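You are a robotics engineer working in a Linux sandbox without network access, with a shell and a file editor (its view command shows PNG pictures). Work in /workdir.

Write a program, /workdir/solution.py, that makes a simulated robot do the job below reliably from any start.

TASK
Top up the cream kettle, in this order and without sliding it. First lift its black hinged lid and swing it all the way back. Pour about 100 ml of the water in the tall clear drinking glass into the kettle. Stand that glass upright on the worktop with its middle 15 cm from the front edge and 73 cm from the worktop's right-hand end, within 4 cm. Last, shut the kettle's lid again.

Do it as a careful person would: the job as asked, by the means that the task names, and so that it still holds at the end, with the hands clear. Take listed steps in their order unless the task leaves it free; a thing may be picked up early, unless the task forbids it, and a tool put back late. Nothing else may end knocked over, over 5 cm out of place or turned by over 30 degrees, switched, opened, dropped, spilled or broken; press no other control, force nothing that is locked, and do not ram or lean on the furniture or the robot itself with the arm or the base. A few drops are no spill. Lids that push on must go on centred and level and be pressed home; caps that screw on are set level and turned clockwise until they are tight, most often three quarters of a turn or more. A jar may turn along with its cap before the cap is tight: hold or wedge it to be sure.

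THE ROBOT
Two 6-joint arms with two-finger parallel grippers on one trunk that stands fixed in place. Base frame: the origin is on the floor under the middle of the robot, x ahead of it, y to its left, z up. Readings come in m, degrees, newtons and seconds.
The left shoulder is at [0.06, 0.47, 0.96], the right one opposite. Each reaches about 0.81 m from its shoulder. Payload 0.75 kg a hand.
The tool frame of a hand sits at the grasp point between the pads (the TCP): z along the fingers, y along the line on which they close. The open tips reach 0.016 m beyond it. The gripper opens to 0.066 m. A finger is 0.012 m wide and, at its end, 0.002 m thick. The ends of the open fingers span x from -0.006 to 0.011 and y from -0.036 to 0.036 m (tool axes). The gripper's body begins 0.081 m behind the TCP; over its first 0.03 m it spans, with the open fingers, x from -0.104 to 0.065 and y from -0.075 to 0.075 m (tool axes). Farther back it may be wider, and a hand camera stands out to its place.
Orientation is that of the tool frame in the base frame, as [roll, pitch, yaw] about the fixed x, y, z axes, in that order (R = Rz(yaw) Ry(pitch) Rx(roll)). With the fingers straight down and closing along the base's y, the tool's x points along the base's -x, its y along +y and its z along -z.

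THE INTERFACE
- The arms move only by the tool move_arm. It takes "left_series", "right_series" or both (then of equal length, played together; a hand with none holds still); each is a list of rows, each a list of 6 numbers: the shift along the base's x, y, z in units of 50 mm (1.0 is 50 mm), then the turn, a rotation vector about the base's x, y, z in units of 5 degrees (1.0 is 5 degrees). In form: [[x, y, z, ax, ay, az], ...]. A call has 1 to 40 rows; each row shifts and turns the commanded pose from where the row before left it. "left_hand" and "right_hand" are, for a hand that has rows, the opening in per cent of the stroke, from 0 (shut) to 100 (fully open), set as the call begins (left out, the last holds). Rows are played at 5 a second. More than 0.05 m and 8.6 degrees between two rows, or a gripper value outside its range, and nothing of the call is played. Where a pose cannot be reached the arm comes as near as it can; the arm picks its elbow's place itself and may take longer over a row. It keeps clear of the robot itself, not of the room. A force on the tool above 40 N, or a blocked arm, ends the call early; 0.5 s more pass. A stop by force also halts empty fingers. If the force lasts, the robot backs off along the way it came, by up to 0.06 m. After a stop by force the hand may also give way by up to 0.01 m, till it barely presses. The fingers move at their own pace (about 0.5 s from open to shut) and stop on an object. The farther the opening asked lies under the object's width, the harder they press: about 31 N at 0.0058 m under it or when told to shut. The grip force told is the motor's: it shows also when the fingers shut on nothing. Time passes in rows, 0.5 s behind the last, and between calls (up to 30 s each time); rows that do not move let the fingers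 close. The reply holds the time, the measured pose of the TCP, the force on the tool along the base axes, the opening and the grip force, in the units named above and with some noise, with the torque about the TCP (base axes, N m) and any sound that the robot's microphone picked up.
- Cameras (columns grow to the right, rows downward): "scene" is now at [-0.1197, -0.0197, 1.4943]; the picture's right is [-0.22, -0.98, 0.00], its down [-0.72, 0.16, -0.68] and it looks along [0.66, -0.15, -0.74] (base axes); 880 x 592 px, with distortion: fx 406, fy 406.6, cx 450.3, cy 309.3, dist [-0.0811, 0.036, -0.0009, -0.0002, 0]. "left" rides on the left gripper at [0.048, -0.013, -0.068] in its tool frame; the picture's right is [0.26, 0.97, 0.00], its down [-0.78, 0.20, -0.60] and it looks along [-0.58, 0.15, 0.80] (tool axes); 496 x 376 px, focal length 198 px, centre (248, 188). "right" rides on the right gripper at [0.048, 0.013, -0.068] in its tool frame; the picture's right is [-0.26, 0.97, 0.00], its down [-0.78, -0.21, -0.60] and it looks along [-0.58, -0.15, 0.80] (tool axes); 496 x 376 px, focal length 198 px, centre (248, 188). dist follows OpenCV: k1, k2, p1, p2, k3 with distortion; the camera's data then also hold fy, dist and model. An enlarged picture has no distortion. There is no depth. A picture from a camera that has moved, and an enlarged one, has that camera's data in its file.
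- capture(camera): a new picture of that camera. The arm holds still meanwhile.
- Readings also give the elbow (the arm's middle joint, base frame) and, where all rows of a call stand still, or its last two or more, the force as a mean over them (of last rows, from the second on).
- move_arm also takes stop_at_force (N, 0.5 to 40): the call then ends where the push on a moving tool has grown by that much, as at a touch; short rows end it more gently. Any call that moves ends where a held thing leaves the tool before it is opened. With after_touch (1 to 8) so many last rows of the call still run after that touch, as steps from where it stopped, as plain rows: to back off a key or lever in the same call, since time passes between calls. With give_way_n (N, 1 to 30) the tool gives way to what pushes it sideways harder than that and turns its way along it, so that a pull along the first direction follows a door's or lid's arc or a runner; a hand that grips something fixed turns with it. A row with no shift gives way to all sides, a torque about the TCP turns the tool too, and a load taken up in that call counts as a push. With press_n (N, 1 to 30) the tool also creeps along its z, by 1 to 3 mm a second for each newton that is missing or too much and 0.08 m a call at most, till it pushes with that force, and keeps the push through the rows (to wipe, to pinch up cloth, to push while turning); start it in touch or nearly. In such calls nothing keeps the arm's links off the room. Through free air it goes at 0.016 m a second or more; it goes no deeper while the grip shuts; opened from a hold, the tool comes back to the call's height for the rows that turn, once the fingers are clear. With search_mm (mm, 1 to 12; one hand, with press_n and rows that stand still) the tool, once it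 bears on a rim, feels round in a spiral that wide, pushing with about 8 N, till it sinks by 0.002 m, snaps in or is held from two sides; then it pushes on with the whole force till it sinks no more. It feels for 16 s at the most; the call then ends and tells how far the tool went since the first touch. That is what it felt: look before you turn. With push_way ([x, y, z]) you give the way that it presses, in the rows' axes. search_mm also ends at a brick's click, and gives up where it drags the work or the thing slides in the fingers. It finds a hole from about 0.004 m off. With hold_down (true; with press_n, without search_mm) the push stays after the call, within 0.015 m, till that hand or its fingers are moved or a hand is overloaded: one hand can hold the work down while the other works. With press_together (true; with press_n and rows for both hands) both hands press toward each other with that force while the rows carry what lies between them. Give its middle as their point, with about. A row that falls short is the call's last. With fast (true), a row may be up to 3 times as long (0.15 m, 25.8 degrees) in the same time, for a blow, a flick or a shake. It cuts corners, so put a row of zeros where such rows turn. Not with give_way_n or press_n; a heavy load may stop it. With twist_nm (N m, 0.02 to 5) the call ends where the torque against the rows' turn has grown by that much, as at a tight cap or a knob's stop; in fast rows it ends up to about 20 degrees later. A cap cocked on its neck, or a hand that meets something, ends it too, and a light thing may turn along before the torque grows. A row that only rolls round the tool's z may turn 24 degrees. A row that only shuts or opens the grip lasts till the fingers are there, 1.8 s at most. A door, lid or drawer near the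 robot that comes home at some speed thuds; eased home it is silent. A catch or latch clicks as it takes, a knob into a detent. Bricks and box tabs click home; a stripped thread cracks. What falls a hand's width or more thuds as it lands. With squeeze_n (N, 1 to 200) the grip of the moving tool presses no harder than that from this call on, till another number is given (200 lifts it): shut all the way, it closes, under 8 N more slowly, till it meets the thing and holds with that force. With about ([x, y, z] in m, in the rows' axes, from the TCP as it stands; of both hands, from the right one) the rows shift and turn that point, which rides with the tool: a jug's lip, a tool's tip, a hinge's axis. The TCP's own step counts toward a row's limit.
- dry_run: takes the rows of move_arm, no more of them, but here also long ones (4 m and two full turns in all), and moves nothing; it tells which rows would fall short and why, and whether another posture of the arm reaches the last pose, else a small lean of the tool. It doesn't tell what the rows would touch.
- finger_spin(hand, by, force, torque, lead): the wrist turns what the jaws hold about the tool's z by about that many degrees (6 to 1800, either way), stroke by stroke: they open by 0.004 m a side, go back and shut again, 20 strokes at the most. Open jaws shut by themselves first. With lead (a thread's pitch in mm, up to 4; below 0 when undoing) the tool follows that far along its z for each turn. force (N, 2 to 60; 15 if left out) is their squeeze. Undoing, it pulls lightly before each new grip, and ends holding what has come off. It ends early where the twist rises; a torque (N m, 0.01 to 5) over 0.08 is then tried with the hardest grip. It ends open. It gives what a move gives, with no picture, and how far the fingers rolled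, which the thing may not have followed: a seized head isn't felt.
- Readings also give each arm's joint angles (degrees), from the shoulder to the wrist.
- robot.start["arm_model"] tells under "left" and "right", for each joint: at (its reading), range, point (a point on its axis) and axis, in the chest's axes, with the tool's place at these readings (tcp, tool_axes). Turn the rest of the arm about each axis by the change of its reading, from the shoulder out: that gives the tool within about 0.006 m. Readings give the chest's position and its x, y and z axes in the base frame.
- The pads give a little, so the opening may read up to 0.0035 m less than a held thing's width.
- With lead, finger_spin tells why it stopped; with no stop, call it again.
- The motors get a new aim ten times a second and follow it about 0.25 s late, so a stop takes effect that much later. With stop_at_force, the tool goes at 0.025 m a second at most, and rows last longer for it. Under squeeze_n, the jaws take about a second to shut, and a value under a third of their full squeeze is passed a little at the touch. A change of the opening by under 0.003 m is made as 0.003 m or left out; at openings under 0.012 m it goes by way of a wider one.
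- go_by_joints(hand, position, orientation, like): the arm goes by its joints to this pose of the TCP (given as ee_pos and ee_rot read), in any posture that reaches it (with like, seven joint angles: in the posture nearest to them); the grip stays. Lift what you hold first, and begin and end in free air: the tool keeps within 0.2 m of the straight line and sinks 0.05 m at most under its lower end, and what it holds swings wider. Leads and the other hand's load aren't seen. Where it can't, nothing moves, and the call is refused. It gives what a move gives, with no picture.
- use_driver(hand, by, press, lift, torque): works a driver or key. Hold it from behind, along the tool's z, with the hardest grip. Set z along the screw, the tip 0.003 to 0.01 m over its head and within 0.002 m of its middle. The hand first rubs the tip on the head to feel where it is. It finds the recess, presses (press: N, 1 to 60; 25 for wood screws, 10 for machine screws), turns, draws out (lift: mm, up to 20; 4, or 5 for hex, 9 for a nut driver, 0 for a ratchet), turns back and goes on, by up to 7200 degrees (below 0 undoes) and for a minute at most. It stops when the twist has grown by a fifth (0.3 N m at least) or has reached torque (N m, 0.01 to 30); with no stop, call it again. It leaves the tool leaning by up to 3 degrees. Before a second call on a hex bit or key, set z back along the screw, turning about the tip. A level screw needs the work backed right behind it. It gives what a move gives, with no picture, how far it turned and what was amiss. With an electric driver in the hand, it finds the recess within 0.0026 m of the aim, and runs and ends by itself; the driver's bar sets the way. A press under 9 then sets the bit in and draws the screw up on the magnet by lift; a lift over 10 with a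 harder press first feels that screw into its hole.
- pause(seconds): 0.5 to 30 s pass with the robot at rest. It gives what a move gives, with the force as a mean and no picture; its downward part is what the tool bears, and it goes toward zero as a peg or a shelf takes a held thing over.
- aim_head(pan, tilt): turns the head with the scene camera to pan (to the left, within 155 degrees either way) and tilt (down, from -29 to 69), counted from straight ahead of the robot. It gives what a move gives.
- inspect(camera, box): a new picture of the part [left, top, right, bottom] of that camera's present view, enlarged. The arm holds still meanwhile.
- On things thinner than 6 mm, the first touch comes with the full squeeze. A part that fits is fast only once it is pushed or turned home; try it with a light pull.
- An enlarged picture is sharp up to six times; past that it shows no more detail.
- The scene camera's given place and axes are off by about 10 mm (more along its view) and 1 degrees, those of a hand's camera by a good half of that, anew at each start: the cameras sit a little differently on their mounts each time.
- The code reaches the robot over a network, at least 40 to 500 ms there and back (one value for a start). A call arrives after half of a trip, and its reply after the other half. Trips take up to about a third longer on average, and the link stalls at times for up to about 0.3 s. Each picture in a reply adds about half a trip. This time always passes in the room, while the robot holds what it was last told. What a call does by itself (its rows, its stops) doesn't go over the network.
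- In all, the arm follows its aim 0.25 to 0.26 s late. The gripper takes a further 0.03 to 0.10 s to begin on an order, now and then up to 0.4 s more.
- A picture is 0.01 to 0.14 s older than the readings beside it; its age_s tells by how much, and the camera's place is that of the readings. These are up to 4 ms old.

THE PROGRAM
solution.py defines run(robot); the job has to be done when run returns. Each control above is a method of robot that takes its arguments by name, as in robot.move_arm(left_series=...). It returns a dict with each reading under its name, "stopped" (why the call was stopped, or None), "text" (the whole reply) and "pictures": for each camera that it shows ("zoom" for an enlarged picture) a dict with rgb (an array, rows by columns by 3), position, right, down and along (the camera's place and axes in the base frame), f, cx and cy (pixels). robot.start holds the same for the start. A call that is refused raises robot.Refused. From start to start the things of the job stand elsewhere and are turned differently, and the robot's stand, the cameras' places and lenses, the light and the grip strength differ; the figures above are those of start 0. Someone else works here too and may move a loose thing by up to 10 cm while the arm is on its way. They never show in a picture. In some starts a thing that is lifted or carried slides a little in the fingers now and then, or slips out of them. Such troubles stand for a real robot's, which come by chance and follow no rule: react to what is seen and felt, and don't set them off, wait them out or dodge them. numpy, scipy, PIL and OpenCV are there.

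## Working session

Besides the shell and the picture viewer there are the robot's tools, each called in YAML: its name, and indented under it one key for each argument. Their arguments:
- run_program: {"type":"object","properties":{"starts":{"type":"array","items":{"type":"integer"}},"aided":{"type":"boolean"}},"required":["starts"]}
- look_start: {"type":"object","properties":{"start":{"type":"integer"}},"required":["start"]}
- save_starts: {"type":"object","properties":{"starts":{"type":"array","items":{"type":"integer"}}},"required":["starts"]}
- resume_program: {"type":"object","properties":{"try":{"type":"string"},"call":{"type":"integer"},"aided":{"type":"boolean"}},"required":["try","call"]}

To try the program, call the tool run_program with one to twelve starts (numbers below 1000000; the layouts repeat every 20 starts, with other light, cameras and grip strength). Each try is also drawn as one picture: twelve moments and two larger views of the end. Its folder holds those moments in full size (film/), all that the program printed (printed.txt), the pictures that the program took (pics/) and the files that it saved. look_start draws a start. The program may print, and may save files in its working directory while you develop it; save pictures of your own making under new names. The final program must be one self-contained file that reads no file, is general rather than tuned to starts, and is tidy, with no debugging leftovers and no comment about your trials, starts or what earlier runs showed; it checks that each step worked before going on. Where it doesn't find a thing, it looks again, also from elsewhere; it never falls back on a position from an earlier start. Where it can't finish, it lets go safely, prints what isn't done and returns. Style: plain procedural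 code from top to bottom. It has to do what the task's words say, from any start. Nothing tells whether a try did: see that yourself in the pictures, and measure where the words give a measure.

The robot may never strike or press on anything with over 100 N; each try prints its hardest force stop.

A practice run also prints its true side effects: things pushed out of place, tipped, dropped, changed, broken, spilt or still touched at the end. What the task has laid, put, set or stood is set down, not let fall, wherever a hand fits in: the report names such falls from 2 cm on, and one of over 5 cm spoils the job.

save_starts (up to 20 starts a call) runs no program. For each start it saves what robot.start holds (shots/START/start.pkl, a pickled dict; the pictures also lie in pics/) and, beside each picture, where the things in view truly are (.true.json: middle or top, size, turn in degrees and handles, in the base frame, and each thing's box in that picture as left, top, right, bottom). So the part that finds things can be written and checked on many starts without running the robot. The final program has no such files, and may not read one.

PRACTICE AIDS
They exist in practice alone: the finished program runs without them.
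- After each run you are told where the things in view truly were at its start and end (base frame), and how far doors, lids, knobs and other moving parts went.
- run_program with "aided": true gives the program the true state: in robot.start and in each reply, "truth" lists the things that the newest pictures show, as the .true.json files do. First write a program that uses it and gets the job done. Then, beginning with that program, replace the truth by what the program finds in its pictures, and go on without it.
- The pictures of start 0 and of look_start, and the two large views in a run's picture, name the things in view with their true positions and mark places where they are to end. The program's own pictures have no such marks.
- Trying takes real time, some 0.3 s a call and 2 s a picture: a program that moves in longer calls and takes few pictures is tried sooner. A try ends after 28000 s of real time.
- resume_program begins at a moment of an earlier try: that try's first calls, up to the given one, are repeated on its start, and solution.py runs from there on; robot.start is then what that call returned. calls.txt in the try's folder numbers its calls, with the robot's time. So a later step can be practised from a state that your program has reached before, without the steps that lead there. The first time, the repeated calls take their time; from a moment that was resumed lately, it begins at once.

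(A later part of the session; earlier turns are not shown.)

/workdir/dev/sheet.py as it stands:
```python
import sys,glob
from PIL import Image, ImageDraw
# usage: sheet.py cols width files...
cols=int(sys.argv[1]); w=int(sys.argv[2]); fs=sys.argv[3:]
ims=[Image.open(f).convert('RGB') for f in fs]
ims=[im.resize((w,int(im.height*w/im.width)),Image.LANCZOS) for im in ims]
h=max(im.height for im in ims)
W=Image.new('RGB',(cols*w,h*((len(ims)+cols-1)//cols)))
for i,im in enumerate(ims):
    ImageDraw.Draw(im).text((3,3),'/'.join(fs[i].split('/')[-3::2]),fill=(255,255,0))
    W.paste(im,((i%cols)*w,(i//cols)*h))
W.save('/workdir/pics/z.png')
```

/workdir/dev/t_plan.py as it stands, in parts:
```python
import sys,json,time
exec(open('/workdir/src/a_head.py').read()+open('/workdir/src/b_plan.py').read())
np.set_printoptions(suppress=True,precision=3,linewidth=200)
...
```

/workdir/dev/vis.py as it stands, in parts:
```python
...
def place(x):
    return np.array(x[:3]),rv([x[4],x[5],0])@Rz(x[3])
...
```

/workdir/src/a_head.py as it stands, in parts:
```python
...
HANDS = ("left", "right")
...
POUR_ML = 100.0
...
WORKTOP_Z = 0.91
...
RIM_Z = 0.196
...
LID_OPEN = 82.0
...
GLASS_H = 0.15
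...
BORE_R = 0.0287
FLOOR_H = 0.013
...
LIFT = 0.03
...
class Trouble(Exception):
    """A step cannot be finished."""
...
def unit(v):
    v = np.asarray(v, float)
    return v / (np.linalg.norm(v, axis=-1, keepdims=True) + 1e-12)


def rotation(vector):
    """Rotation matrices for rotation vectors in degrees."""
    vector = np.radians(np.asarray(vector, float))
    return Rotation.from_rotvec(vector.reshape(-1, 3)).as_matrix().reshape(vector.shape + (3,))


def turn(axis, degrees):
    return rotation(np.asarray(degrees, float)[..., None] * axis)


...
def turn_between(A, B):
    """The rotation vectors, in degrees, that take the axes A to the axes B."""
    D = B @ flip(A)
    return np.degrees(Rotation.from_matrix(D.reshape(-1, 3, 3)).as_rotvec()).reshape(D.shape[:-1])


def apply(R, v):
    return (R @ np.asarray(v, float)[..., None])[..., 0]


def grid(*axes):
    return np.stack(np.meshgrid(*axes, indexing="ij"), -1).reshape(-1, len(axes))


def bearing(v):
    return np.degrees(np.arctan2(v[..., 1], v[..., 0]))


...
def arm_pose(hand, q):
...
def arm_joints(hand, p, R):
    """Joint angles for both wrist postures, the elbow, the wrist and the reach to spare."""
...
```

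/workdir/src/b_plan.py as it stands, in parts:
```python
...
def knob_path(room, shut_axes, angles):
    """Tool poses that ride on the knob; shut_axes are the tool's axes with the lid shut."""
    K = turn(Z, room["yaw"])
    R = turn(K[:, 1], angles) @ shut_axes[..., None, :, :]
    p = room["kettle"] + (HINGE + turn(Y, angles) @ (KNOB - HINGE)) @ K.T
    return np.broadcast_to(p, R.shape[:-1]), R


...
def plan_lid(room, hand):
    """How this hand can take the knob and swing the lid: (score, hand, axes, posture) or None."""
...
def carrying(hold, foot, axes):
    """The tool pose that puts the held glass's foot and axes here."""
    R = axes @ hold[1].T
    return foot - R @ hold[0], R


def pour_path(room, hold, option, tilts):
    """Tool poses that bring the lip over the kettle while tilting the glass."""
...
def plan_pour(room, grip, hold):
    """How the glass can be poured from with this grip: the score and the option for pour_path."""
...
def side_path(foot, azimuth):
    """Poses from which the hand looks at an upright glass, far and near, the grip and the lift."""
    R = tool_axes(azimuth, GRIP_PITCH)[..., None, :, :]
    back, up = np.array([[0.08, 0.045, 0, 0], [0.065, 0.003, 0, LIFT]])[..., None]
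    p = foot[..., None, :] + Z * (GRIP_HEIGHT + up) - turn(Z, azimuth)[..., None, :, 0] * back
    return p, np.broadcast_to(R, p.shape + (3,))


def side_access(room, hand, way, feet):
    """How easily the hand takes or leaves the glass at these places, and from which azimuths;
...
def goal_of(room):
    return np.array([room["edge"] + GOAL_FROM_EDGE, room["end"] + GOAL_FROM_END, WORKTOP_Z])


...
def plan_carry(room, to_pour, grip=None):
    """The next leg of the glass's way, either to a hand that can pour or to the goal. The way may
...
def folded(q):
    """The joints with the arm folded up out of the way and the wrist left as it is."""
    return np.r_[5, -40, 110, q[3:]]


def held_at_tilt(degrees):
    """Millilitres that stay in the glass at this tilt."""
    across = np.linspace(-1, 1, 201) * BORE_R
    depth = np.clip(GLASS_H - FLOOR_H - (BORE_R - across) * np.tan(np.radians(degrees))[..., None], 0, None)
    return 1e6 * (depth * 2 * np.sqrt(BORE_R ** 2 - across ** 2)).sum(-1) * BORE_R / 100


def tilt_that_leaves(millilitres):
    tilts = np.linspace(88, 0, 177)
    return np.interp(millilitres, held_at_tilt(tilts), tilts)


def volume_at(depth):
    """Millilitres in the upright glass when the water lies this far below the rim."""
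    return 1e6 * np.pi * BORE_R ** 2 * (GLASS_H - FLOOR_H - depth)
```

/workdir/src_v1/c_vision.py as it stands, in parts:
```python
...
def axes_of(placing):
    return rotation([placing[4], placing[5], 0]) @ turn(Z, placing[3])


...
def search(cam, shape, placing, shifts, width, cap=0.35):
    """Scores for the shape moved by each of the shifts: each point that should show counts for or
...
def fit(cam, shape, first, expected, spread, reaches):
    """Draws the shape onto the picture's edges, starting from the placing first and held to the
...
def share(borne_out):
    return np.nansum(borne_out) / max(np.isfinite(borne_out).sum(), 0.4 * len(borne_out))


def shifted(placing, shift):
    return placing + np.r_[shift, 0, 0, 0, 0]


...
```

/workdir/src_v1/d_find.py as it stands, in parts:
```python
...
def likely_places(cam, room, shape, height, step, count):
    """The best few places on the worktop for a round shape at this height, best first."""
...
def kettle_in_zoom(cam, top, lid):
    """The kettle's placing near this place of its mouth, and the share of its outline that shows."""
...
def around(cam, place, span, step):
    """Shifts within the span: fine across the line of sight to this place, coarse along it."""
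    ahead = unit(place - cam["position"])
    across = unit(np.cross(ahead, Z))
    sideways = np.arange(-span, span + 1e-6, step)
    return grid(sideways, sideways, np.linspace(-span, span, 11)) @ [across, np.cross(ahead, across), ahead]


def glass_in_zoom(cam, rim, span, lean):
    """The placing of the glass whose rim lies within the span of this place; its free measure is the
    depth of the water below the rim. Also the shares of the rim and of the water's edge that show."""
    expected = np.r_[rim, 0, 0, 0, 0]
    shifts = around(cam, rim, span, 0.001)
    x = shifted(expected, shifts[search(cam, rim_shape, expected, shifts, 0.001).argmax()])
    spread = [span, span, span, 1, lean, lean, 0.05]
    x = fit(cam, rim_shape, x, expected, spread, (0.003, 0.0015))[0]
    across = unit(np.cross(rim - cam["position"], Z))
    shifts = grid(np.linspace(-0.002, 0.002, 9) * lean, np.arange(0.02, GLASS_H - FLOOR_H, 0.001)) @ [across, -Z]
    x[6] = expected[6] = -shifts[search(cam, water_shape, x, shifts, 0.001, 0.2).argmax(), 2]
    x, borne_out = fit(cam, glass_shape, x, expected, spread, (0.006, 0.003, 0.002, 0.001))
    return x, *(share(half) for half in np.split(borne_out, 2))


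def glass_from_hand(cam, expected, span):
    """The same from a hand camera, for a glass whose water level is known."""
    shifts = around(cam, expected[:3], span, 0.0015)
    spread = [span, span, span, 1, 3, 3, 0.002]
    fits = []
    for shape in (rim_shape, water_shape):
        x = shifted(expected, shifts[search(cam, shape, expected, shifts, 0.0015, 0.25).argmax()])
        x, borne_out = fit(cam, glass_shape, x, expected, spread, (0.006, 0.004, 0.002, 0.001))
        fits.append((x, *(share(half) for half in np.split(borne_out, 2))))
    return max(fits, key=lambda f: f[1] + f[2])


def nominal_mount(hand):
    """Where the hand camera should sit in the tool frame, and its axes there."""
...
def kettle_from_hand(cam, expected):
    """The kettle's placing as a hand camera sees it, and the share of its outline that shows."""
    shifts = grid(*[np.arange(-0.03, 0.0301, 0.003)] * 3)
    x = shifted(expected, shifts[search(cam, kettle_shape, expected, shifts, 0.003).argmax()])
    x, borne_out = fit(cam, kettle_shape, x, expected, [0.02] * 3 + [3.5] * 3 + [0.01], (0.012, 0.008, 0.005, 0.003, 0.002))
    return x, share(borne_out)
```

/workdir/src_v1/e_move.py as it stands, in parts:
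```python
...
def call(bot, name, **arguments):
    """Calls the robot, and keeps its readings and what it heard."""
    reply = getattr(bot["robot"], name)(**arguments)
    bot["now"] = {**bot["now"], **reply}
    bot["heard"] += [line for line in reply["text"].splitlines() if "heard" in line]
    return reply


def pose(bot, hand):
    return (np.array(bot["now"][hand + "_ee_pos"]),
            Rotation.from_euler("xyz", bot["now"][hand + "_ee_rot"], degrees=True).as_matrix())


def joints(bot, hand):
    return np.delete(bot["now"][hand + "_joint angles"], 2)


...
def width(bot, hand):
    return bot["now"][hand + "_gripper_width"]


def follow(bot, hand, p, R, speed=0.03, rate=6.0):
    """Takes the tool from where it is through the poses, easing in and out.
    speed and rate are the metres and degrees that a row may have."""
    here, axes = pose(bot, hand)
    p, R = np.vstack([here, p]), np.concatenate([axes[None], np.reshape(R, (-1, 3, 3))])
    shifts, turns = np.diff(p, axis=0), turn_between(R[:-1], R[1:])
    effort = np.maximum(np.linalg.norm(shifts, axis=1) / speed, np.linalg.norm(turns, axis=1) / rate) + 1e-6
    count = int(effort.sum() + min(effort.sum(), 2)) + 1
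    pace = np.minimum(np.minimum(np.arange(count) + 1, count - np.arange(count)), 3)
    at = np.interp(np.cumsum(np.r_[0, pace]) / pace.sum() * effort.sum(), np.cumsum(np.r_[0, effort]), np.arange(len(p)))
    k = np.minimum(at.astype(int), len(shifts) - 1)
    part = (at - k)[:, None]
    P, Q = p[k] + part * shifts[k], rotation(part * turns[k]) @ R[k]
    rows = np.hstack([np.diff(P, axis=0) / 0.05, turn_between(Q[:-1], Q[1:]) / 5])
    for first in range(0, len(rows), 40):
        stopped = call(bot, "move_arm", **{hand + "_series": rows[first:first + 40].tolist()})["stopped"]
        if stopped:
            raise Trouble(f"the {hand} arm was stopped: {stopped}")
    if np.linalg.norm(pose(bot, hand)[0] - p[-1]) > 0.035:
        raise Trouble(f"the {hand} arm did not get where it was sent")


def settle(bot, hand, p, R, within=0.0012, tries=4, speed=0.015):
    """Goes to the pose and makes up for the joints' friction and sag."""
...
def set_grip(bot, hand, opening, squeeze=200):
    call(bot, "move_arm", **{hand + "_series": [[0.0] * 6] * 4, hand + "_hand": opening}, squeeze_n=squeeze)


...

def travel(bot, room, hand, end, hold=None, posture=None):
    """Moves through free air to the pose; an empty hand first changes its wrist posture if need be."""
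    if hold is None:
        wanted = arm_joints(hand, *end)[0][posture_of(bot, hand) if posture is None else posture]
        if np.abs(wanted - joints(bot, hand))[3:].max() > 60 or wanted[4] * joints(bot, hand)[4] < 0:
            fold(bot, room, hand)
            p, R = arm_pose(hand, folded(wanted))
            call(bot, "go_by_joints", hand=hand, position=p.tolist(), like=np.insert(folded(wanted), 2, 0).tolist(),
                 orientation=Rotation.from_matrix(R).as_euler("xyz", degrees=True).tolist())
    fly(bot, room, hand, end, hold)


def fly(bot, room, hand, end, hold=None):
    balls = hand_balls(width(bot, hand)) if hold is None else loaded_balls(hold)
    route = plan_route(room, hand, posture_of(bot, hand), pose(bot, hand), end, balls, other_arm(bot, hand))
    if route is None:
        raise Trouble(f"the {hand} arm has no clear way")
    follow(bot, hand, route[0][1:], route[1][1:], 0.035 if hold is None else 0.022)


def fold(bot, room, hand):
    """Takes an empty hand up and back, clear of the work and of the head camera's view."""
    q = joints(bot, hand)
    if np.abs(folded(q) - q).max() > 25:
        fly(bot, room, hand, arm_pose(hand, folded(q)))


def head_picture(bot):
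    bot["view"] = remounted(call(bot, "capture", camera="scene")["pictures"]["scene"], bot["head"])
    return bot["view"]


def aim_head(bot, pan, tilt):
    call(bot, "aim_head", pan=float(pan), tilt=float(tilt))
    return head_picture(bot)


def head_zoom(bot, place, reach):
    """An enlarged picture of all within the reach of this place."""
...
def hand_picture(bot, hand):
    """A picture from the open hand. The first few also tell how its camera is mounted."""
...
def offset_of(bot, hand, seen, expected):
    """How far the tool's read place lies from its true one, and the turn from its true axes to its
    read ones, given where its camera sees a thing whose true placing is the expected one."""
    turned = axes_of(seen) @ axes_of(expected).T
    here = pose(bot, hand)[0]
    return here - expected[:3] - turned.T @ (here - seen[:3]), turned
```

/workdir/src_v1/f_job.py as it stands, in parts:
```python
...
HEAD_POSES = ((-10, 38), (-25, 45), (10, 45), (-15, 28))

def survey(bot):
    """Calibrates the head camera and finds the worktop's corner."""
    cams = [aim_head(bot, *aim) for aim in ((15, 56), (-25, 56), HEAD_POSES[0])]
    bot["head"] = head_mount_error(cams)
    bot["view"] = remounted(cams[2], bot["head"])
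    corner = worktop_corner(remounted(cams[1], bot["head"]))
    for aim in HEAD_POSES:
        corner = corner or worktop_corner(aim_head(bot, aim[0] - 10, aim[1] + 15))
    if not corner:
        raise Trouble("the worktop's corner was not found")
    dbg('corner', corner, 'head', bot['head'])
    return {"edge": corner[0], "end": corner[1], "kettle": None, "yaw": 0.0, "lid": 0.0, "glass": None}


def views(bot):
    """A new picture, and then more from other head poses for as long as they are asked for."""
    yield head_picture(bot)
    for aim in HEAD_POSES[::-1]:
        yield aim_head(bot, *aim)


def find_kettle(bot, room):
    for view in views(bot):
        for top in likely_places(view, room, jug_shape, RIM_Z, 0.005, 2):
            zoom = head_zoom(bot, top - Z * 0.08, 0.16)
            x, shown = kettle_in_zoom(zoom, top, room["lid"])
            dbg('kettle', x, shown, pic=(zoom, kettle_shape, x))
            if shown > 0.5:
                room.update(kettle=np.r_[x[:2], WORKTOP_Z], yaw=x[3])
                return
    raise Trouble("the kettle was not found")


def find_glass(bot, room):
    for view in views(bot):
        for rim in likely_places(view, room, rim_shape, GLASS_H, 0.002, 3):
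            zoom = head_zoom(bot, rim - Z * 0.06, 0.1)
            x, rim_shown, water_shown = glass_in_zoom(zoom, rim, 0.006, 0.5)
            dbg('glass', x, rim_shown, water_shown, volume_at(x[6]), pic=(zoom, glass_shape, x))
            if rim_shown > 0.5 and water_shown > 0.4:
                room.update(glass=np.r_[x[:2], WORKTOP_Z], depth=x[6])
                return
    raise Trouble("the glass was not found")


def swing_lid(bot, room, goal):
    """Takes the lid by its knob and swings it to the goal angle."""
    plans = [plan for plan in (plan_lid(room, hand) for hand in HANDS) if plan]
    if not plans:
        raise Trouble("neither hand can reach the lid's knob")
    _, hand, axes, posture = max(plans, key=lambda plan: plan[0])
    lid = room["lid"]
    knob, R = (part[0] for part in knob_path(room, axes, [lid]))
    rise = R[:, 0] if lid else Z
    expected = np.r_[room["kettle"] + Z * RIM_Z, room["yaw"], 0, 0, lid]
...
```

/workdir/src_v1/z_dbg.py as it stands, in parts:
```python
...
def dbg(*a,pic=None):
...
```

```bash
cd /workdir && python3 - <<'E'
s=open('src/d_find.py').read()
a=s.index('def glass_in_zoom'); b=s.index('def glass_from_hand')
new='''def without_dark(cam):
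    """The picture with the grippers and other black things masked."""
    light = cv2.GaussianBlur(cam["rgb"].mean(2).astype(np.float32), (0, 0), 2)
    dark = np.uint8(light < 0.6 * np.percentile(light, 70))
    dark = cv2.dilate(cv2.erode(dark, np.ones((15, 15))), np.ones((27, 27)))
    return {**cam, "mask": dark > 0, "shades": {}}


def rim_in_zoom(cam, expected, span, lean):
    """The placing of a glass whose rim lies within the span of the expected one, and leans from it
    by about so many degrees; and the share of the rim that shows."""
    shifts = around(cam, expected[:3], span, 0.001)
    x = shifted(expected, shifts[search(cam, rim_shape, expected, shifts, 0.001).argmax()])
    x, borne_out = fit(cam, rim_shape, x, expected, [span, span, span, 1, lean, lean, 1], (0.004, 0.003, 0.0015, 0.001))
    return x, share(borne_out)


def water_in_zoom(cam, x, lean, depths):
    """How far below the rim of the upright glass x the water lies, and the share of its edge that shows."""
    across = unit(np.cross(x[:3] - cam["position"], Z))
    down = -axes_of(x)[:, 2]
    shifts = grid(np.linspace(-0.002, 0.002, 9) * lean, np.arange(*depths, 0.001)) @ [across, down]
    x = np.r_[x[:6], 0]
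    x[6] = shifts[search(cam, water_shape, x, shifts, 0.001, 0.2).argmax()] @ down
    x, borne_out = fit(cam, glass_shape, x, x, [0.003] * 3 + [1, lean, lean, 0.05], (0.004, 0.003, 0.002, 0.001))
    return x, share(np.split(borne_out, 2)[1])


'''
open('src/d_find.py','w').write(s[:a]+new+s[b:])

s=open('src/e_move.py').read()
s=s.replace('''def follow(bot, hand, p, R, speed=0.03, rate=6.0):
    """Takes the tool from where it is through the poses, easing in and out.
    speed and rate are the metres and degrees that a row may have."""''','''def follow(bot, hand, p, R, speed=0.03, rate=6.0, **touch):
    """Takes the tool from where it is through the poses, easing in and out. speed and rate are the
    metres and degrees that a row may have. With stop_at_force, it may end at a touch."""''')
s=s.replace('''rows[first:first + 40].tolist()})["stopped"]
        if stopped:
''','''rows[first:first + 40].tolist()}, **touch)["stopped"]
        if stopped and touch:
            return
        if stopped:
''')
open('src/e_move.py','w').write(s)

s=open('src/f_job.py').read()
a=s.index('def survey'); b=s.index('def views')
head=s[:b].replace('''"lid": 0.0, "glass": None}''','''"eye": bot["view"]["position"], "lid": 0.0, "glass": None}''').replace('"kettle": None, "yaw": 0.0, ','')
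open('src/f_job.py','w').write(head+'''def views(bot):
    """A new picture, and then more from other head poses for as long as they are asked for."""
    yield head_picture(bot)
    for aim in HEAD_POSES[::-1]:
        yield aim_head(bot, *aim)


def find_kettle(bot, room):
    for view in views(bot):
        for top in likely_places(view, room, jug_shape, RIM_Z, 0.005, 2):
            zoom = head_zoom(bot, top - Z * 0.05, 0.18)
            fits = [kettle_in_zoom(zoom, top, lid) for lid in (0, LID_OPEN)]
            x, shown = max(fits, key=lambda f: f[1])
            dbg('kettle', x, [f[1] for f in fits], pic=(zoom, kettle_shape, x))
            if shown > 0.5:
                room.update(kettle=np.r_[x[:2], WORKTOP_Z], yaw=x[3], lid=round(x[6]))
                return
    raise Trouble("the kettle was not found")


def find_glass(bot, room):
    for view in views(bot):
        for rim in likely_places(view, room, rim_shape, GLASS_H, 0.002, 3):
            zoom = head_zoom(bot, rim - Z * 0.06, 0.1)
            x, rim_shown = rim_in_zoom(zoom, np.r_[rim, 0, 0, 0, 0], 0.006, 0.5)
            x, water_shown = water_in_zoom(zoom, x, 0.5, (0.02, GLASS_H - FLOOR_H))
            dbg('glass', x, rim_shown, water_shown, volume_at(x[6]), pic=(zoom, glass_shape, x))
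            if rim_shown > 0.5 and water_shown > 0.4:
                foot = np.r_[x[:2], WORKTOP_Z]
                room.update(glass=foot, stood=foot, depth=x[6])
                return
    raise Trouble("the glass was not found")


def swing_lid(bot, room, goal):
    """Takes the lid by its knob and swings it to the goal angle."""
    plans = [plan for plan in (plan_lid(room, hand) for hand in HANDS) if plan]
    if not plans:
        raise Trouble("neither hand can reach the lid's knob")
    _, hand, axes, posture = max(plans, key=lambda plan: plan[0])
    lid = room["lid"]
    knob, R = (part[0] for part in knob_path(room, axes, [lid]))
    rise = R[:, 0] if lid else Z
    expected = np.r_[room["kettle"] + Z * RIM_Z, room["yaw"], 0, 0, lid]
    travel(bot, room, hand, (knob - R[:, 2] * 0.06 + rise * 0.035, R), posture)
    for back, up in ((0.04, 0.025), (0, 0)):
        cam = hand_picture(bot, hand)
        seen, shown = kettle_from_hand(cam, expected)
        off, turned = offset_of(bot, hand, seen, expected)
        dbg('knob look', hand, shown, off, turn_between(np.eye(3), turned), pic=(cam, kettle_shape, seen))
        if shown < 0.45:
            raise Trouble("the kettle is not where it was")
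        settle(bot, hand, knob + off - R[:, 2] * back + rise * up, turned @ R, 0.003 if back else 0.0012)
    set_grip(bot, hand, 0, 5)
    dbg('knob grip', width(bot, hand))
    if not 0.012 < width(bot, hand) < 0.03:
        raise Trouble("the lid's knob was missed")
    here, held = pose(bot, hand)
    p, Q = knob_path(room, axes, np.linspace(lid, goal, 22)[1:])
    follow(bot, hand, p + here - knob, Q @ R.T @ held, 0.012, 4.0)
    dbg('swung', width(bot, hand), bot['heard'])
    set_grip(bot, hand, 100)
    room["lid"] = LID_OPEN if goal > 45 else 0.0
    here, R = pose(bot, hand)
    follow(bot, hand, here - R[:, 2] * 0.06 + R[:, 0] * 0.025, R)
    dbg('released', bot['heard'])
    fold(bot, room, hand)


def azimuth_at(room, grip, foot):
    score, azimuth = (part[grip[2], 0] for part in side_access(room, *grip[:2], foot[None]))
    if not np.isfinite(score):
        raise Trouble("the glass's place is out of reach")
    return azimuth


def take_glass(bot, room, grip):
    """Lines the open fingers up with the standing glass, grips it and lifts it."""
    hand, foot = grip[0], room["glass"]
    p, R = side_path(foot, azimuth_at(room, grip, foot))
    travel(bot, room, hand, (p[0], R[0]), grip[2])
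    expected = np.r_[foot + Z * GLASS_H, 0, 0, 0, room["depth"]]
    guess, span = expected, 0.024
    for k in (1, 1, 2):
        cam = hand_picture(bot, hand)
        seen, rim_shown, water_shown = glass_from_hand(cam, guess, span)
        off, turned = offset_of(bot, hand, seen, expected)
        dbg('glass look', hand, rim_shown, water_shown, off, turn_between(np.eye(3), turned), seen[6], pic=(cam, glass_shape, seen))
        if max(rim_shown, water_shown) < 0.45:
            raise Trouble("the glass is not where it was")
        settle(bot, hand, p[k] + off, turned @ R[k], tries=4 if k == 1 else 2, speed=0.012)
        guess, span = shifted(expected, off), 0.009
    dbg('at glass', pose(bot, hand)[0] - p[2] - off, bot['now'][hand + '_ft_force'])
    set_grip(bot, hand, 0)
    dbg('glass grip', width(bot, hand), bot['now'][hand + '_grasp_force'])
    if not 0.052 < width(bot, hand) < 0.0645:
        raise Trouble("the glass was missed")
    here, R = pose(bot, hand)
    bot.update(grip=grip, hold=(R.T @ (foot - here), R.T @ turn(Z, bearing(R[:, 2]))))
    room["glass"] = None
    follow(bot, hand, here + Z * LIFT, R, 0.008)
    look_at_held_glass(bot)


def look_at_held_glass(bot):
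    """Measures how the glass lies in the hand. Returns the picture and the placing, or None."""
    hand = bot["grip"][0]
    (p, R), hold = pose(bot, hand), bot["hold"]
    axes = R @ hold[1]
    rim = p + R @ hold[0] + axes[:, 2] * GLASS_H
    zoom = head_zoom(bot, rim - axes[:, 2] * 0.06, 0.105)
    x, shown = rim_in_zoom(zoom, np.r_[rim, 0, swing_between(Z, axes[:, 2])[:2], 0], 0.025, 4)
    axis = axes_of(x)[:, 2]
    dbg('held', hand, x[:3] - rim, swing_between(axes[:, 2], axis), shown, width(bot, hand), pic=(zoom, rim_shape, x))
    dbg('handcam', pic=(call(bot, "capture", camera=hand)["pictures"][hand], None, None))
    if shown < 0.5:
        return None
    bot["hold"] = R.T @ (x[:3] - axis * GLASS_H - p), R.T @ rotation(swing_between(axes[:, 2], axis)) @ axes
    return zoom, x


def hover(bot, room, foot):
    """Brings the glass to just above this place. Returns its axes and the last look at it."""
    hand = bot["grip"][0]
    axes = turn(Z, azimuth_at(room, bot["grip"], foot))
    fly(bot, room, hand, carrying(bot["hold"], foot + Z * LIFT, axes), bot["hold"])
    look_at_held_glass(bot)
    settle(bot, hand, *carrying(bot["hold"], foot + Z * 0.015, axes), 0.002, 2, 0.008)
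    return axes, look_at_held_glass(bot)


def put_glass(bot, room, foot):
    hand = bot["grip"][0]
    axes, _ = hover(bot, room, foot)
    follow(bot, hand, *carrying(bot["hold"], foot + Z * 0.004, axes), 0.004)
    dbg('near', pose(bot, hand)[0] - carrying(bot["hold"], foot, axes)[0], bot['now'][hand + '_ft_force'])
    follow(bot, hand, *carrying(bot["hold"], foot - Z * 0.012, axes), 0.003, stop_at_force=7)
    dbg('down', pose(bot, hand)[0] - carrying(bot["hold"], foot, axes)[0], bot['now'][hand + '_ft_force'])
    look_at_held_glass(bot)
    set_grip(bot, hand, 100)
    bot["grip"] = None
    room["glass"] = foot
    here, R = pose(bot, hand)
    follow(bot, hand, here - axes[:, 0] * 0.065 + Z * 0.005, R, 0.01)
    fold(bot, room, hand)


def poured(room):
    return room["full"] - volume_at(room["depth"])


def pour(bot, room, tilt):
    """Tilts the glass over the kettle as far as this, lets the water run, and rights it again."""
    hand = bot["grip"][0]
    score, option = plan_pour(room, bot["grip"], bot["hold"])
    if option is None:
        raise Trouble("the kettle cannot be reached with the glass")
    dbg('pour plan', score, option)
    brim = tilt_that_leaves(volume_at(room["depth"])) - 9
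    fly(bot, room, hand, [part[0] for part in pour_path(room, bot["hold"], option, [0])], bot["hold"])
    look_at_held_glass(bot)
    zoom = head_zoom(bot, room['kettle'] + Z * .15, .18); x, sh = kettle_in_zoom(zoom, room['kettle'] + Z * RIM_Z, LID_OPEN); dbg('kettle again', x, sh, pic=(zoom, kettle_shape, x))
    follow(bot, hand, *pour_path(room, bot["hold"], option, np.linspace(0, brim, 20)), 0.02, 5.0)
    look_at_held_glass(bot)
    follow(bot, hand, *pour_path(room, bot["hold"], option, np.linspace(brim, tilt, 8)), 0.004, 0.8)
    dbg('pouring', tilt, pic=(head_zoom(bot, room['kettle'] + Z * .25, .15), None, None))
    call(bot, "pause", seconds=3.0)
    dbg('tilt err', turn_between(pour_path(room, bot["hold"], option, [tilt])[1][0], pose(bot, hand)[1]), bot['heard'])
    reached = np.degrees(np.arccos((pose(bot, hand)[1] @ bot["hold"][1])[2, 2]))
    hold = bot['hold']; seen = look_at_held_glass(bot); bot['hold'] = hold
    dbg('tilt', tilt, 'reached', reached, 'seen', seen and np.linalg.norm(seen[1][4:6]))
    follow(bot, hand, *pour_path(room, bot["hold"], option, np.linspace(tilt, 0, 24)[1:]), 0.02, 5.0)
    return reached


def pour_enough(bot, room):
    """Pours in stages, and reads the water level above the worktop after each."""
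    while poured(room) < POUR_ML - 12:
        aim = POUR_ML if poured(room) > 30 else 0.65 * POUR_ML
        reached = pour(bot, room, tilt_that_leaves(room["full"] - aim) + room["lag"])
        likely = depth_of(held_at_tilt(reached - room["lag"]))
        room["depth"] = max(room["depth"], likely)
        _, look = hover(bot, room, room["stood"])
        if look:
            zoom = without_dark(look[0])
            x, shown = water_in_zoom(zoom, look[1], 1, (likely - 0.012, min(likely + 0.012, GLASS_H - FLOOR_H)))
            dbg('level', shown, 'likely', volume_at(likely), 'seen', volume_at(x[6]), pic=({**zoom, 'rgb': zoom['rgb'] * np.where(zoom['mask'][..., None], [1, .5, .5], 1)}, glass_shape, x))
            if shown > 0.3:
                room["depth"] = x[6]
                room["lag"] = reached - tilt_that_leaves(volume_at(x[6]))
        dbg('poured', poured(room), 'lag', room['lag'])


def next_step(bot, room):
    """Looks round and does what is due. Returns True once nothing is left to do."""
    find_kettle(bot, room)
    find_glass(bot, room)
    room.setdefault("full", volume_at(room["depth"]))
    to_pour = poured(room) < POUR_ML - 18
    dbg('STEP poured', poured(room), 'lid', room['lid'], 'to goal', room['glass'] - goal_of(room))
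    if to_pour and room["lid"] < 45:
        swing_lid(bot, room, LID_OPEN + 2)
    elif to_pour or np.linalg.norm(room["glass"] - goal_of(room)) > 0.02:
        grip, foot = plan_carry(room, to_pour)
        take_glass(bot, room, grip)
        if foot is None:
            pour_enough(bot, room)
            _, foot = plan_carry(room, False, grip)
        put_glass(bot, room, foot)
    elif room["lid"] > 45:
        swing_lid(bot, room, 2)
    else:
        return True


def run(robot):
    bot = {"robot": robot, "now": robot.start, "heard": [], "head": np.zeros(6), "grip": None,
           "mount": {hand: (*nominal_mount(hand), 0.0) for hand in HANDS},
           "fingers": {hand: [robot.start["pictures"][hand]] for hand in HANDS}}
    room = survey(bot)
    room["lag"] = 0.0
    try:
        for _ in range(8):
            if next_step(bot, room):
                print("done")
                return
    except Trouble as trouble:
        dbg('TROUBLE', trouble, pic=(head_picture(bot), None, None))
        print(trouble)
''')
s=open('src/e_move.py').read()
a=s.index('def travel'); b=s.index('def fly')
s=s[:a]+'''def travel(bot, room, hand, end, posture):
    """Moves an empty hand through free air to the pose, and first changes its wrist's posture if need be."""
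    wanted = arm_joints(hand, *end)[0][posture]
    if np.abs(wanted - joints(bot, hand))[3:].max() > 60 or wanted[4] * joints(bot, hand)[4] < 0:
        fold(bot, room, hand)
        p, R = arm_pose(hand, folded(wanted))
        call(bot, "go_by_joints", hand=hand, position=p.tolist(), like=np.insert(folded(wanted), 2, 0).tolist(),
             orientation=Rotation.from_matrix(R).as_euler("xyz", degrees=True).tolist())
    fly(bot, room, hand, end)


'''+s[b:]
open('src/e_move.py','w').write(s)
s=open('src/a_head.py').read()
s=s.replace('''def apply(R, v):''','''def swing_between(a, b):
    """The shortest rotation vector, in degrees, that takes the direction a to the direction b."""
    return unit(np.cross(a, b)) * np.degrees(np.arccos(np.clip(a @ b, -1, 1)))


def apply(R, v):''')
open('src/a_head.py','w').write(s)
s=open('src/b_plan.py').read()
s+='''

def depth_of(millilitres):
    return GLASS_H - FLOOR_H - millilitres / (1e6 * np.pi * BORE_R ** 2)
'''
open('src/b_plan.py','w').write(s)
E
src/mk.sh && echo ok
```

```text
ok
```

run_program:
  starts: [0,1]

```text
start 0: the program ran to its end; ended at 222 s after 163 calls; force stops 0; side effects: none; picture: runs/010_start0/film.png
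truly, at the start (base frame, m): kettle lid middle [0.438, -0.089, 1.109], turned to -0.0 degrees (shut 0.0, open 82.0); tall glass middle [0.45, -0.25, 0.985], turned -62.0 degrees; kettle middle [0.449, -0.063, 1.008], turned 68.0 degrees; deep worktop top [0.67, 0.12, 0.91], turned -90.0 degrees; dirty teaspoon middle [0.6, 0.34, 0.917], turned -78.0 degrees
truly, at the end (base frame, m): kettle lid middle [0.455, -0.044, 1.166], turned to 81.8 degrees (shut 0.0, open 82.0); tall glass middle [0.437, 0.149, 0.985], turned -31.0 degrees; kettle middle [0.448, -0.065, 1.008], turned 69.0 degrees; deep worktop top [0.67, 0.12, 0.91], turned -90.0 degrees; tea mug middle [0.715, -0.01, 0.957], turned 140.0 degrees; milk jug middle [0.735, 0.145, 0.96], turned -110.0 degrees; dirty teaspoon middle [0.6, 0.34, 0.917], turned -78.0 degrees
truly, parts that move: kettle lid turns from 0 (shut) to 82 (open) degrees: -0 at the start, -0 to 82 on the way, 81.8 at the end; tea drawer slides from 0 (shut) to 400 (open) mm: 0 at the start, 0 to 0 on the way, 0 at the end
the kettle is not where it was

start 1: the program ran to its end; ended at 35 s after 22 calls; force stops 0; side effects: kettle lid is still touched; picture: runs/010_start1/film.png
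truly, at the start (base frame, m): kettle lid middle [0.432, -0.031, 1.109], turned to -0.0 degrees (shut 0.0, open 82.0); tall glass middle [0.346, -0.356, 0.985], turned 45.0 degrees; kettle middle [0.441, -0.058, 1.008], turned -70.0 degrees; deep worktop top [0.62, 0.12, 0.91], turned -90.0 degrees; dirty teaspoon middle [0.55, 0.34, 0.917], turned -78.0 degrees; dirty cereal bowl middle [0.652, 0.482, 0.95], turned -90.0 degrees; kettle switch middle [0.358, -0.113, 0.932], turned to -0.0 degrees (shut 0.0, open 14.0); dirty side plate middle [0.655, 0.485, 0.92], turned -50.0 degrees; dish towel middle [0.645, -0.372, 0.914], its own corners [[0.511, -0.21, 0.913], [0.521, -0.544, 0.913], [0.779, -0.533, 0.913], [0.767, -0.199, 0.914]], 99% lying open; cutlery drawer middle [0.443, 0.534, 0.748], slid to 0.0 (shut 0.0, open 0.4); dirty mug middle [0.665, 0.325, 0.957], turned -140.0 degrees
truly, at the end (base frame, m): kettle lid middle [0.445, -0.075, 1.166], turned to 82.0 degrees (shut 0.0, open 82.0); tall glass middle [0.346, -0.356, 0.985], turned 45.0 degrees; kettle middle [0.438, -0.055, 1.008], turned -73.0 degrees; deep worktop top [0.62, 0.12, 0.91], turned -90.0 degrees; kettle switch middle [0.353, -0.107, 0.932], turned to 0.0 degrees (shut 0.0, open 14.0); tea mug middle [0.665, -0.01, 0.957], turned 140.0 degrees; dirty teaspoon middle [0.55, 0.34, 0.917], turned -78.0 degrees; milk jug middle [0.685, 0.145, 0.96], turned -110.0 degrees; dirty cereal bowl middle [0.652, 0.482, 0.95], turned -90.0 degrees; dirty side plate middle [0.655, 0.485, 0.92], turned -50.0 degrees; dish towel middle [0.645, -0.372, 0.914], its own corners [[0.511, -0.21, 0.913], [0.521, -0.544, 0.913], [0.779, -0.533, 0.913], [0.767, -0.199, 0.914]], 99% lying open;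 kettle base middle [0.81, -0.12, 0.921], turned -90.0 degrees; cutlery drawer middle [0.443, 0.534, 0.748], slid to 0.0 (shut 0.0, open 0.4); tea drawer middle [0.44, -0.161, 0.747], slid to 0.0 (shut 0.0, open 0.4); dirty mug middle [0.665, 0.325, 0.957], turned -140.0 degrees
truly, parts that move: kettle lid turns from 0 (shut) to 82 (open) degrees: -0 at the start, -0 to 82 on the way, 82 at the end; kettle switch turns from 0 (shut) to 14 (open) degrees: -0 at the start, -0 to -0 on the way, 0 at the end; cutlery drawer slides from 0 (shut) to 400 (open) mm: 0 at the start, 0 to 0 on the way, 0 at the end; tea drawer slides from 0 (shut) to 400 (open) mm: 0 at the start, 0 to 0 on the way, 0 at the end
the right arm was stopped: stopped in row 24 (right hand): the held thing left the tool; the commanded pose is now the measured one
```

```bash
cd /workdir/runs && cat 010_start0/log.txt; cat 010_start1/log.txt; tail -8 010_start1/calls.txt | cut -c1-400
```

```text
[6] corner ((0.29100000000000015), (-0.5779999999999997)) head [ 0.0041 -0.005   0.0104 -0.1138  0.5538  0.3545]
[8] d01 kettle [ 0.4377 -0.0928  1.1044 68.312   0.2479 -0.152   0.    ] [(0.7458563535911602), (0.5023696682464455)]
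[10] d02 glass [ 0.448  -0.2493  1.0595  0.0002 -0.029  -0.1181  0.0748] 0.979 0.896 160.984
[10] STEP poured 0.0 lid 0 to goal [ 0.007  -0.4013  0.    ]
[13] mount left [-0.0018  0.0017 -0.0033] [(1.0), (0.881578947368421)]
[13] d03 knob look left 0.582 [-0.008  -0.012   0.0075] [ 1.5848 -2.1258  0.003 ]
[16] d04 knob look left 0.679 [-0.0101 -0.0136  0.0068] [ 3.0453 -2.9722 -2.1614]
[19] knob grip 0.019
[20] swung 0.019 []
[22] released []
[25] d05 kettle [ 0.4377 -0.0944  1.1052 69.2818  0.025  -0.0231 82.0001] [(0.6222222222222222), (0.7264150943396226)]
[27] d06 glass [ 0.4482 -0.2493  1.0594  0.0002  0.0164 -0.1213  0.0748] 0.979 0.938 161.031
[27] STEP poured -0.046 lid 82 to goal [ 0.0072 -0.4013  0.    ]
[27] carry plan ('right', 1, 0) 14.7 pour 14.7 [ 0.446 -0.248  0.91 ] 18.831 18.831
[30] mount right [ 0.0009  0.0014 -0.0054] [(0.9605263157894737), (0.9078947368421053)]
[30] d07 glass look right 0.812 0.5 [-0.0011  0.0006 -0.0033] [-1.8991 -1.0056  0.    ] 0.075
[35] d08 glass look right 0.208 0.833 [-0.0019  0.0008 -0.0039] [-0.4382 -0.2109 -0.    ] 0.075
[39] d09 glass look right 0.417 0.729 [-0.0017  0.0016 -0.0045] [-0.2494 -0.3402 -0.0001] 0.075
[41] at glass [0.0002 0.0001 0.0008] [-10.7, -3.5, 0.9]
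[42] glass grip 0.06 30.9
[44] d10 held right [ 0.0041 -0.0002 -0.0032] [-0.1476 -0.1005  0.0076] 0.896 0.06
[45] d11 handcam
[45] pour plan 13.944 [ 54.8439  -1.     -20.       0.008    0.065    0.07     0.09  ]
[47] d12 held right [ 0.0003  0.0024 -0.0042] [-0.2086  0.8763 -0.0189] 0.833 0.06
[48] d13 handcam
[49] d14 kettle again [ 0.4378 -0.0944  1.1052 69.3123  0.0378 -0.0012 82.0001] 0.726
[51] d15 held right [-0.0035 -0.0017 -0.0068] [ 0.8661  0.7154 -0.1223] 0.708 0.06
[52] d16 handcam
[54] d17 pouring 75.882
[55] tilt err [-0.0803  0.0715  0.9448] []
[56] d18 held right [-0.0057  0.001   0.0019] [ 0.1258  0.5062 -1.3431] 0.667 0.06
[57] d19 handcam
[57] tilt 75.882 reached 75.906 seen 75.513
[60] d20 held right [ 0.0053 -0.0036  0.0075] [ 0.0123 -1.5491 -0.0091] 0.854 0.06
[61] d21 handcam
[64] d22 held right [ 0.0049 -0.0019 -0.0034] [-0.1381 -0.5366  0.0007] 0.854 0.06
[65] d23 handcam
[65] d24 level 0.625 likely 95.756 seen 78.202
[65] poured 82.782 lag -1.922
[65] pour plan 12.235 [ 54.8439  -1.     -20.       0.018    0.065    0.       0.14  ]
[67] d25 held right [-0.0027  0.0045 -0.0029] [-0.9867  1.5389 -0.0112] 0.708 0.06
[68] d26 handcam
[69] d27 kettle again [ 0.4377 -0.0945  1.1052 69.3101  0.069  -0.0152 82.    ] 0.726
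[71] d28 held right [-0.002  -0.0021 -0.0071] [ 0.2553  0.323  -0.278 ] 0.667 0.06
[72] d29 handcam
[74] d30 pouring 77.883
[75] tilt err [ 0.1983 -0.8918  0.4631] []
[76] d31 held right [-0.0074  0.0019  0.0023] [ 1.209   1.0272 -0.646 ] 0.729 0.06
[77] d32 handcam
[77] tilt 77.883 reached 78.234 seen 76.654
[80] d33 held right [ 0.0018 -0.0062  0.0084] [ 3.2167 -1.8725 -0.0171] 0.896 0.06
[81] d34 handcam
[84] d35 held right [ 0.0047 -0.0016 -0.0034] [-0.0665 -0.3508  0.0007] 0.833 0.06
[85] d36 handcam
[85] d37 level 0.857 likely 58.022 seen 75.492
[85] poured 85.492 lag 0.102
[85] pour plan 13.623 [ 54.8439  -1.     -20.       0.008    0.065    0.07     0.09  ]
[87] d38 held right [ 0.0016  0.0017 -0.0048] [-0.5679  0.0298  0.0118] 0.75 0.06
[88] d39 handcam
[89] d40 kettle again [ 0.4378 -0.0945  1.1051 69.3023  0.0793 -0.0065 82.    ] 0.731
[91] d41 held right [-0.0046 -0.0017 -0.0084] [ 0.6294  1.1886 -1.5317] 0.604 0.06
[92] d42 handcam
[94] d43 pouring 79.907
[95] tilt err [ 0.8177 -0.4084  0.7178] []
[96] d44 held right [-0.0048 -0.0049  0.0023] [1.2619 0.233  2.9458] 0.625 0.06
[97] d45 handcam
[97] tilt 79.907 reached 79.475 seen 78.329
[100] d46 held right [ 0.0089 -0.0109  0.0031] [ 4.5238 -2.9836 -0.0229] 0.792 0.06
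[101] d47 handcam
[104] d48 held right [ 0.0003 -0.0002 -0.0008] [ 1.7588 -0.4089 -0.0216] 0.854 0.06
[105] d49 handcam
[105] d50 level 0.783 likely 64.653 seen 70.313
[105] poured 90.672 lag 0.755
[105] carry plan ('right', 1, 0) 10.379 pour -inf [ 0.446 -0.248  0.91 ] 18.831 18.831
[107] d51 held right [-0.0028  0.0012  0.0017] [ 0.2803  0.1545 -0.0089] 0.875 0.06
[108] d52 handcam
[111] d53 held right [ 0.002  -0.0006 -0.0012] [-0.4306  0.0583 -0.004 ] 0.854 0.06
[112] d54 handcam
[113] near [-0.0003 -0.0005  0.0107] [2.4, -0.4, 2.6]
[114] down [ 0.0007  0.002  -0.0058] [0.1, -2.1, 7.4]
[115] d55 held right [-0.0002  0.001   0.0007] [-0.6326 -0.2207 -0.008 ] 0.792 0.06
[116] d56 handcam
[121] d57 kettle [ 0.4378 -0.0945  1.1051 69.3249  0.0699 -0.0345 82.    ] [(0.6222222222222222), (0.7216981132075472)]
[123] d58 glass [ 0.441  -0.2436  1.0586  0.0002 -0.0029 -0.0614  0.1071] 0.896 0.875 77.386
[123] STEP poured 83.598 lid 82 to goal [ 0.     -0.3956  0.    ]
[123] carry plan ('right', -1, 0) 16.404 pour -inf [0.441 0.152 0.91 ] 17.59 17.591
[126] d59 glass look right 0.583 0.688 [-0.0047  0.0116  0.0037] [-0.8508 -0.0302  0.0001] 0.107
[129] d60 glass look right 0.885 0.812 [-0.0055  0.0112  0.0028] [-1.5036  0.5144 -0.    ] 0.107
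[134] d61 glass look right 0.625 0.812 [-0.0056  0.0114  0.0027] [-1.3236  0.5365 -0.0003] 0.107
[136] at glass [ 0.0001 -0.0008 -0.001 ] [-8.3, -7.2, 1.1]
[137] glass grip 0.059 30.8
[139] d62 held right [ 0.0032  0.0007 -0.005 ] [-0.7369 -1.2325  0.0568] 0.979 0.059
[140] d63 handcam
[142] d64 held right [ 0.0007  0.0006 -0.0043] [-0.3405  1.1963  0.0257] 0.833 0.059
[143] d65 handcam
[146] d66 held right [-0.0001 -0.0006 -0.0002] [ 0.0434  0.0133 -0.0002] 0.854 0.059
[147] d67 handcam
[148] near [ 0.001  -0.0015  0.0048] [6.4, 16.1, -0.8]
[149] down [ 0.0004 -0.0011 -0.0053] [2.5, 7.6, 0.9]
[150] d68 held right [-0.0017 -0.001   0.0016] [0.1342 0.0511 0.0017] 0.875 0.059
[151] d69 handcam
[156] d70 kettle [ 0.4377 -0.0945  1.1051 69.3315  0.0641 -0.0291 82.0001] [(0.6222222222222222), (0.7216981132075472)]
[158] d71 glass [ 0.4367  0.149   1.0584 -0.0002  0.1107 -0.0817  0.1075] 0.938 0.812 76.235
[158] STEP poured 84.749 lid 82 to goal [-0.0043 -0.003   0.    ]
[160] d72 knob look left 0.478 [-0.0115 -0.0104 -0.001 ] [ 2.5624 -1.5649 -2.6351]
[162] d73 knob look left 0.356 [-0.0116 -0.0098 -0.0022] [ 1.348  -1.0595 -2.3575]
[163] d74 TROUBLE the kettle is not where it was
[6] corner ((0.2410000000000001), (-0.5799999999999997)) head [-0.0062  0.0041 -0.0018  0.0594 -0.5322 -0.1846]
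[8] d01 kettle [  0.4325  -0.0278   1.1038 -70.6144  -0.3675  -0.108    0.    ] [(0.7833333333333333), (0.4786729857819905)]
[10] d02 glass [ 0.3458 -0.3568  1.0592  0.0004 -0.0921 -0.239   0.0639] 0.979 0.896 189.098
[10] STEP poured 0.0 lid 0 to goal [-0.0452 -0.5068  0.    ]
[13] mount right [-0.0031  0.0026  0.0027] [(0.9605263157894737), (0.7236842105263158)]
[13] d03 knob look right 0.69 [-0.0021  0.0071  0.0057] [ 0.9956 -0.1087  0.5423]
[15] d04 knob look right 0.636 [-0.0033  0.0078  0.0038] [ 1.2585 -0.7236 -0.0685]
[20] knob grip 0.021
[21] STOPPED move_arm stopped in row 24 (right hand): the held thing left the tool; the commanded pose is now the measured one
[22] d05 TROUBLE the right arm was stopped: stopped in row 24 (right hand): the held thing left the tool; the commanded pose is now the measured one
15 18.3 s capture
16 20.8 s move_arm
17 21.7 s move_arm
18 22.6 s move_arm
19 23.5 s move_arm
20 28.2 s move_arm
21 34.1 s move_arm
22 34.4 s capture
```

```bash
cd /workdir/runs/010_start0 && python3 ../../dev/sheet.py 4 400 d24*.jpg d37*.jpg d50*.jpg d58*.jpg d15*.jpg d41*.jpg d43*.jpg d64*.jpg d11*.jpg d19*.jpg d72*.jpg d73*.jpg
```

```text
(no output)
```

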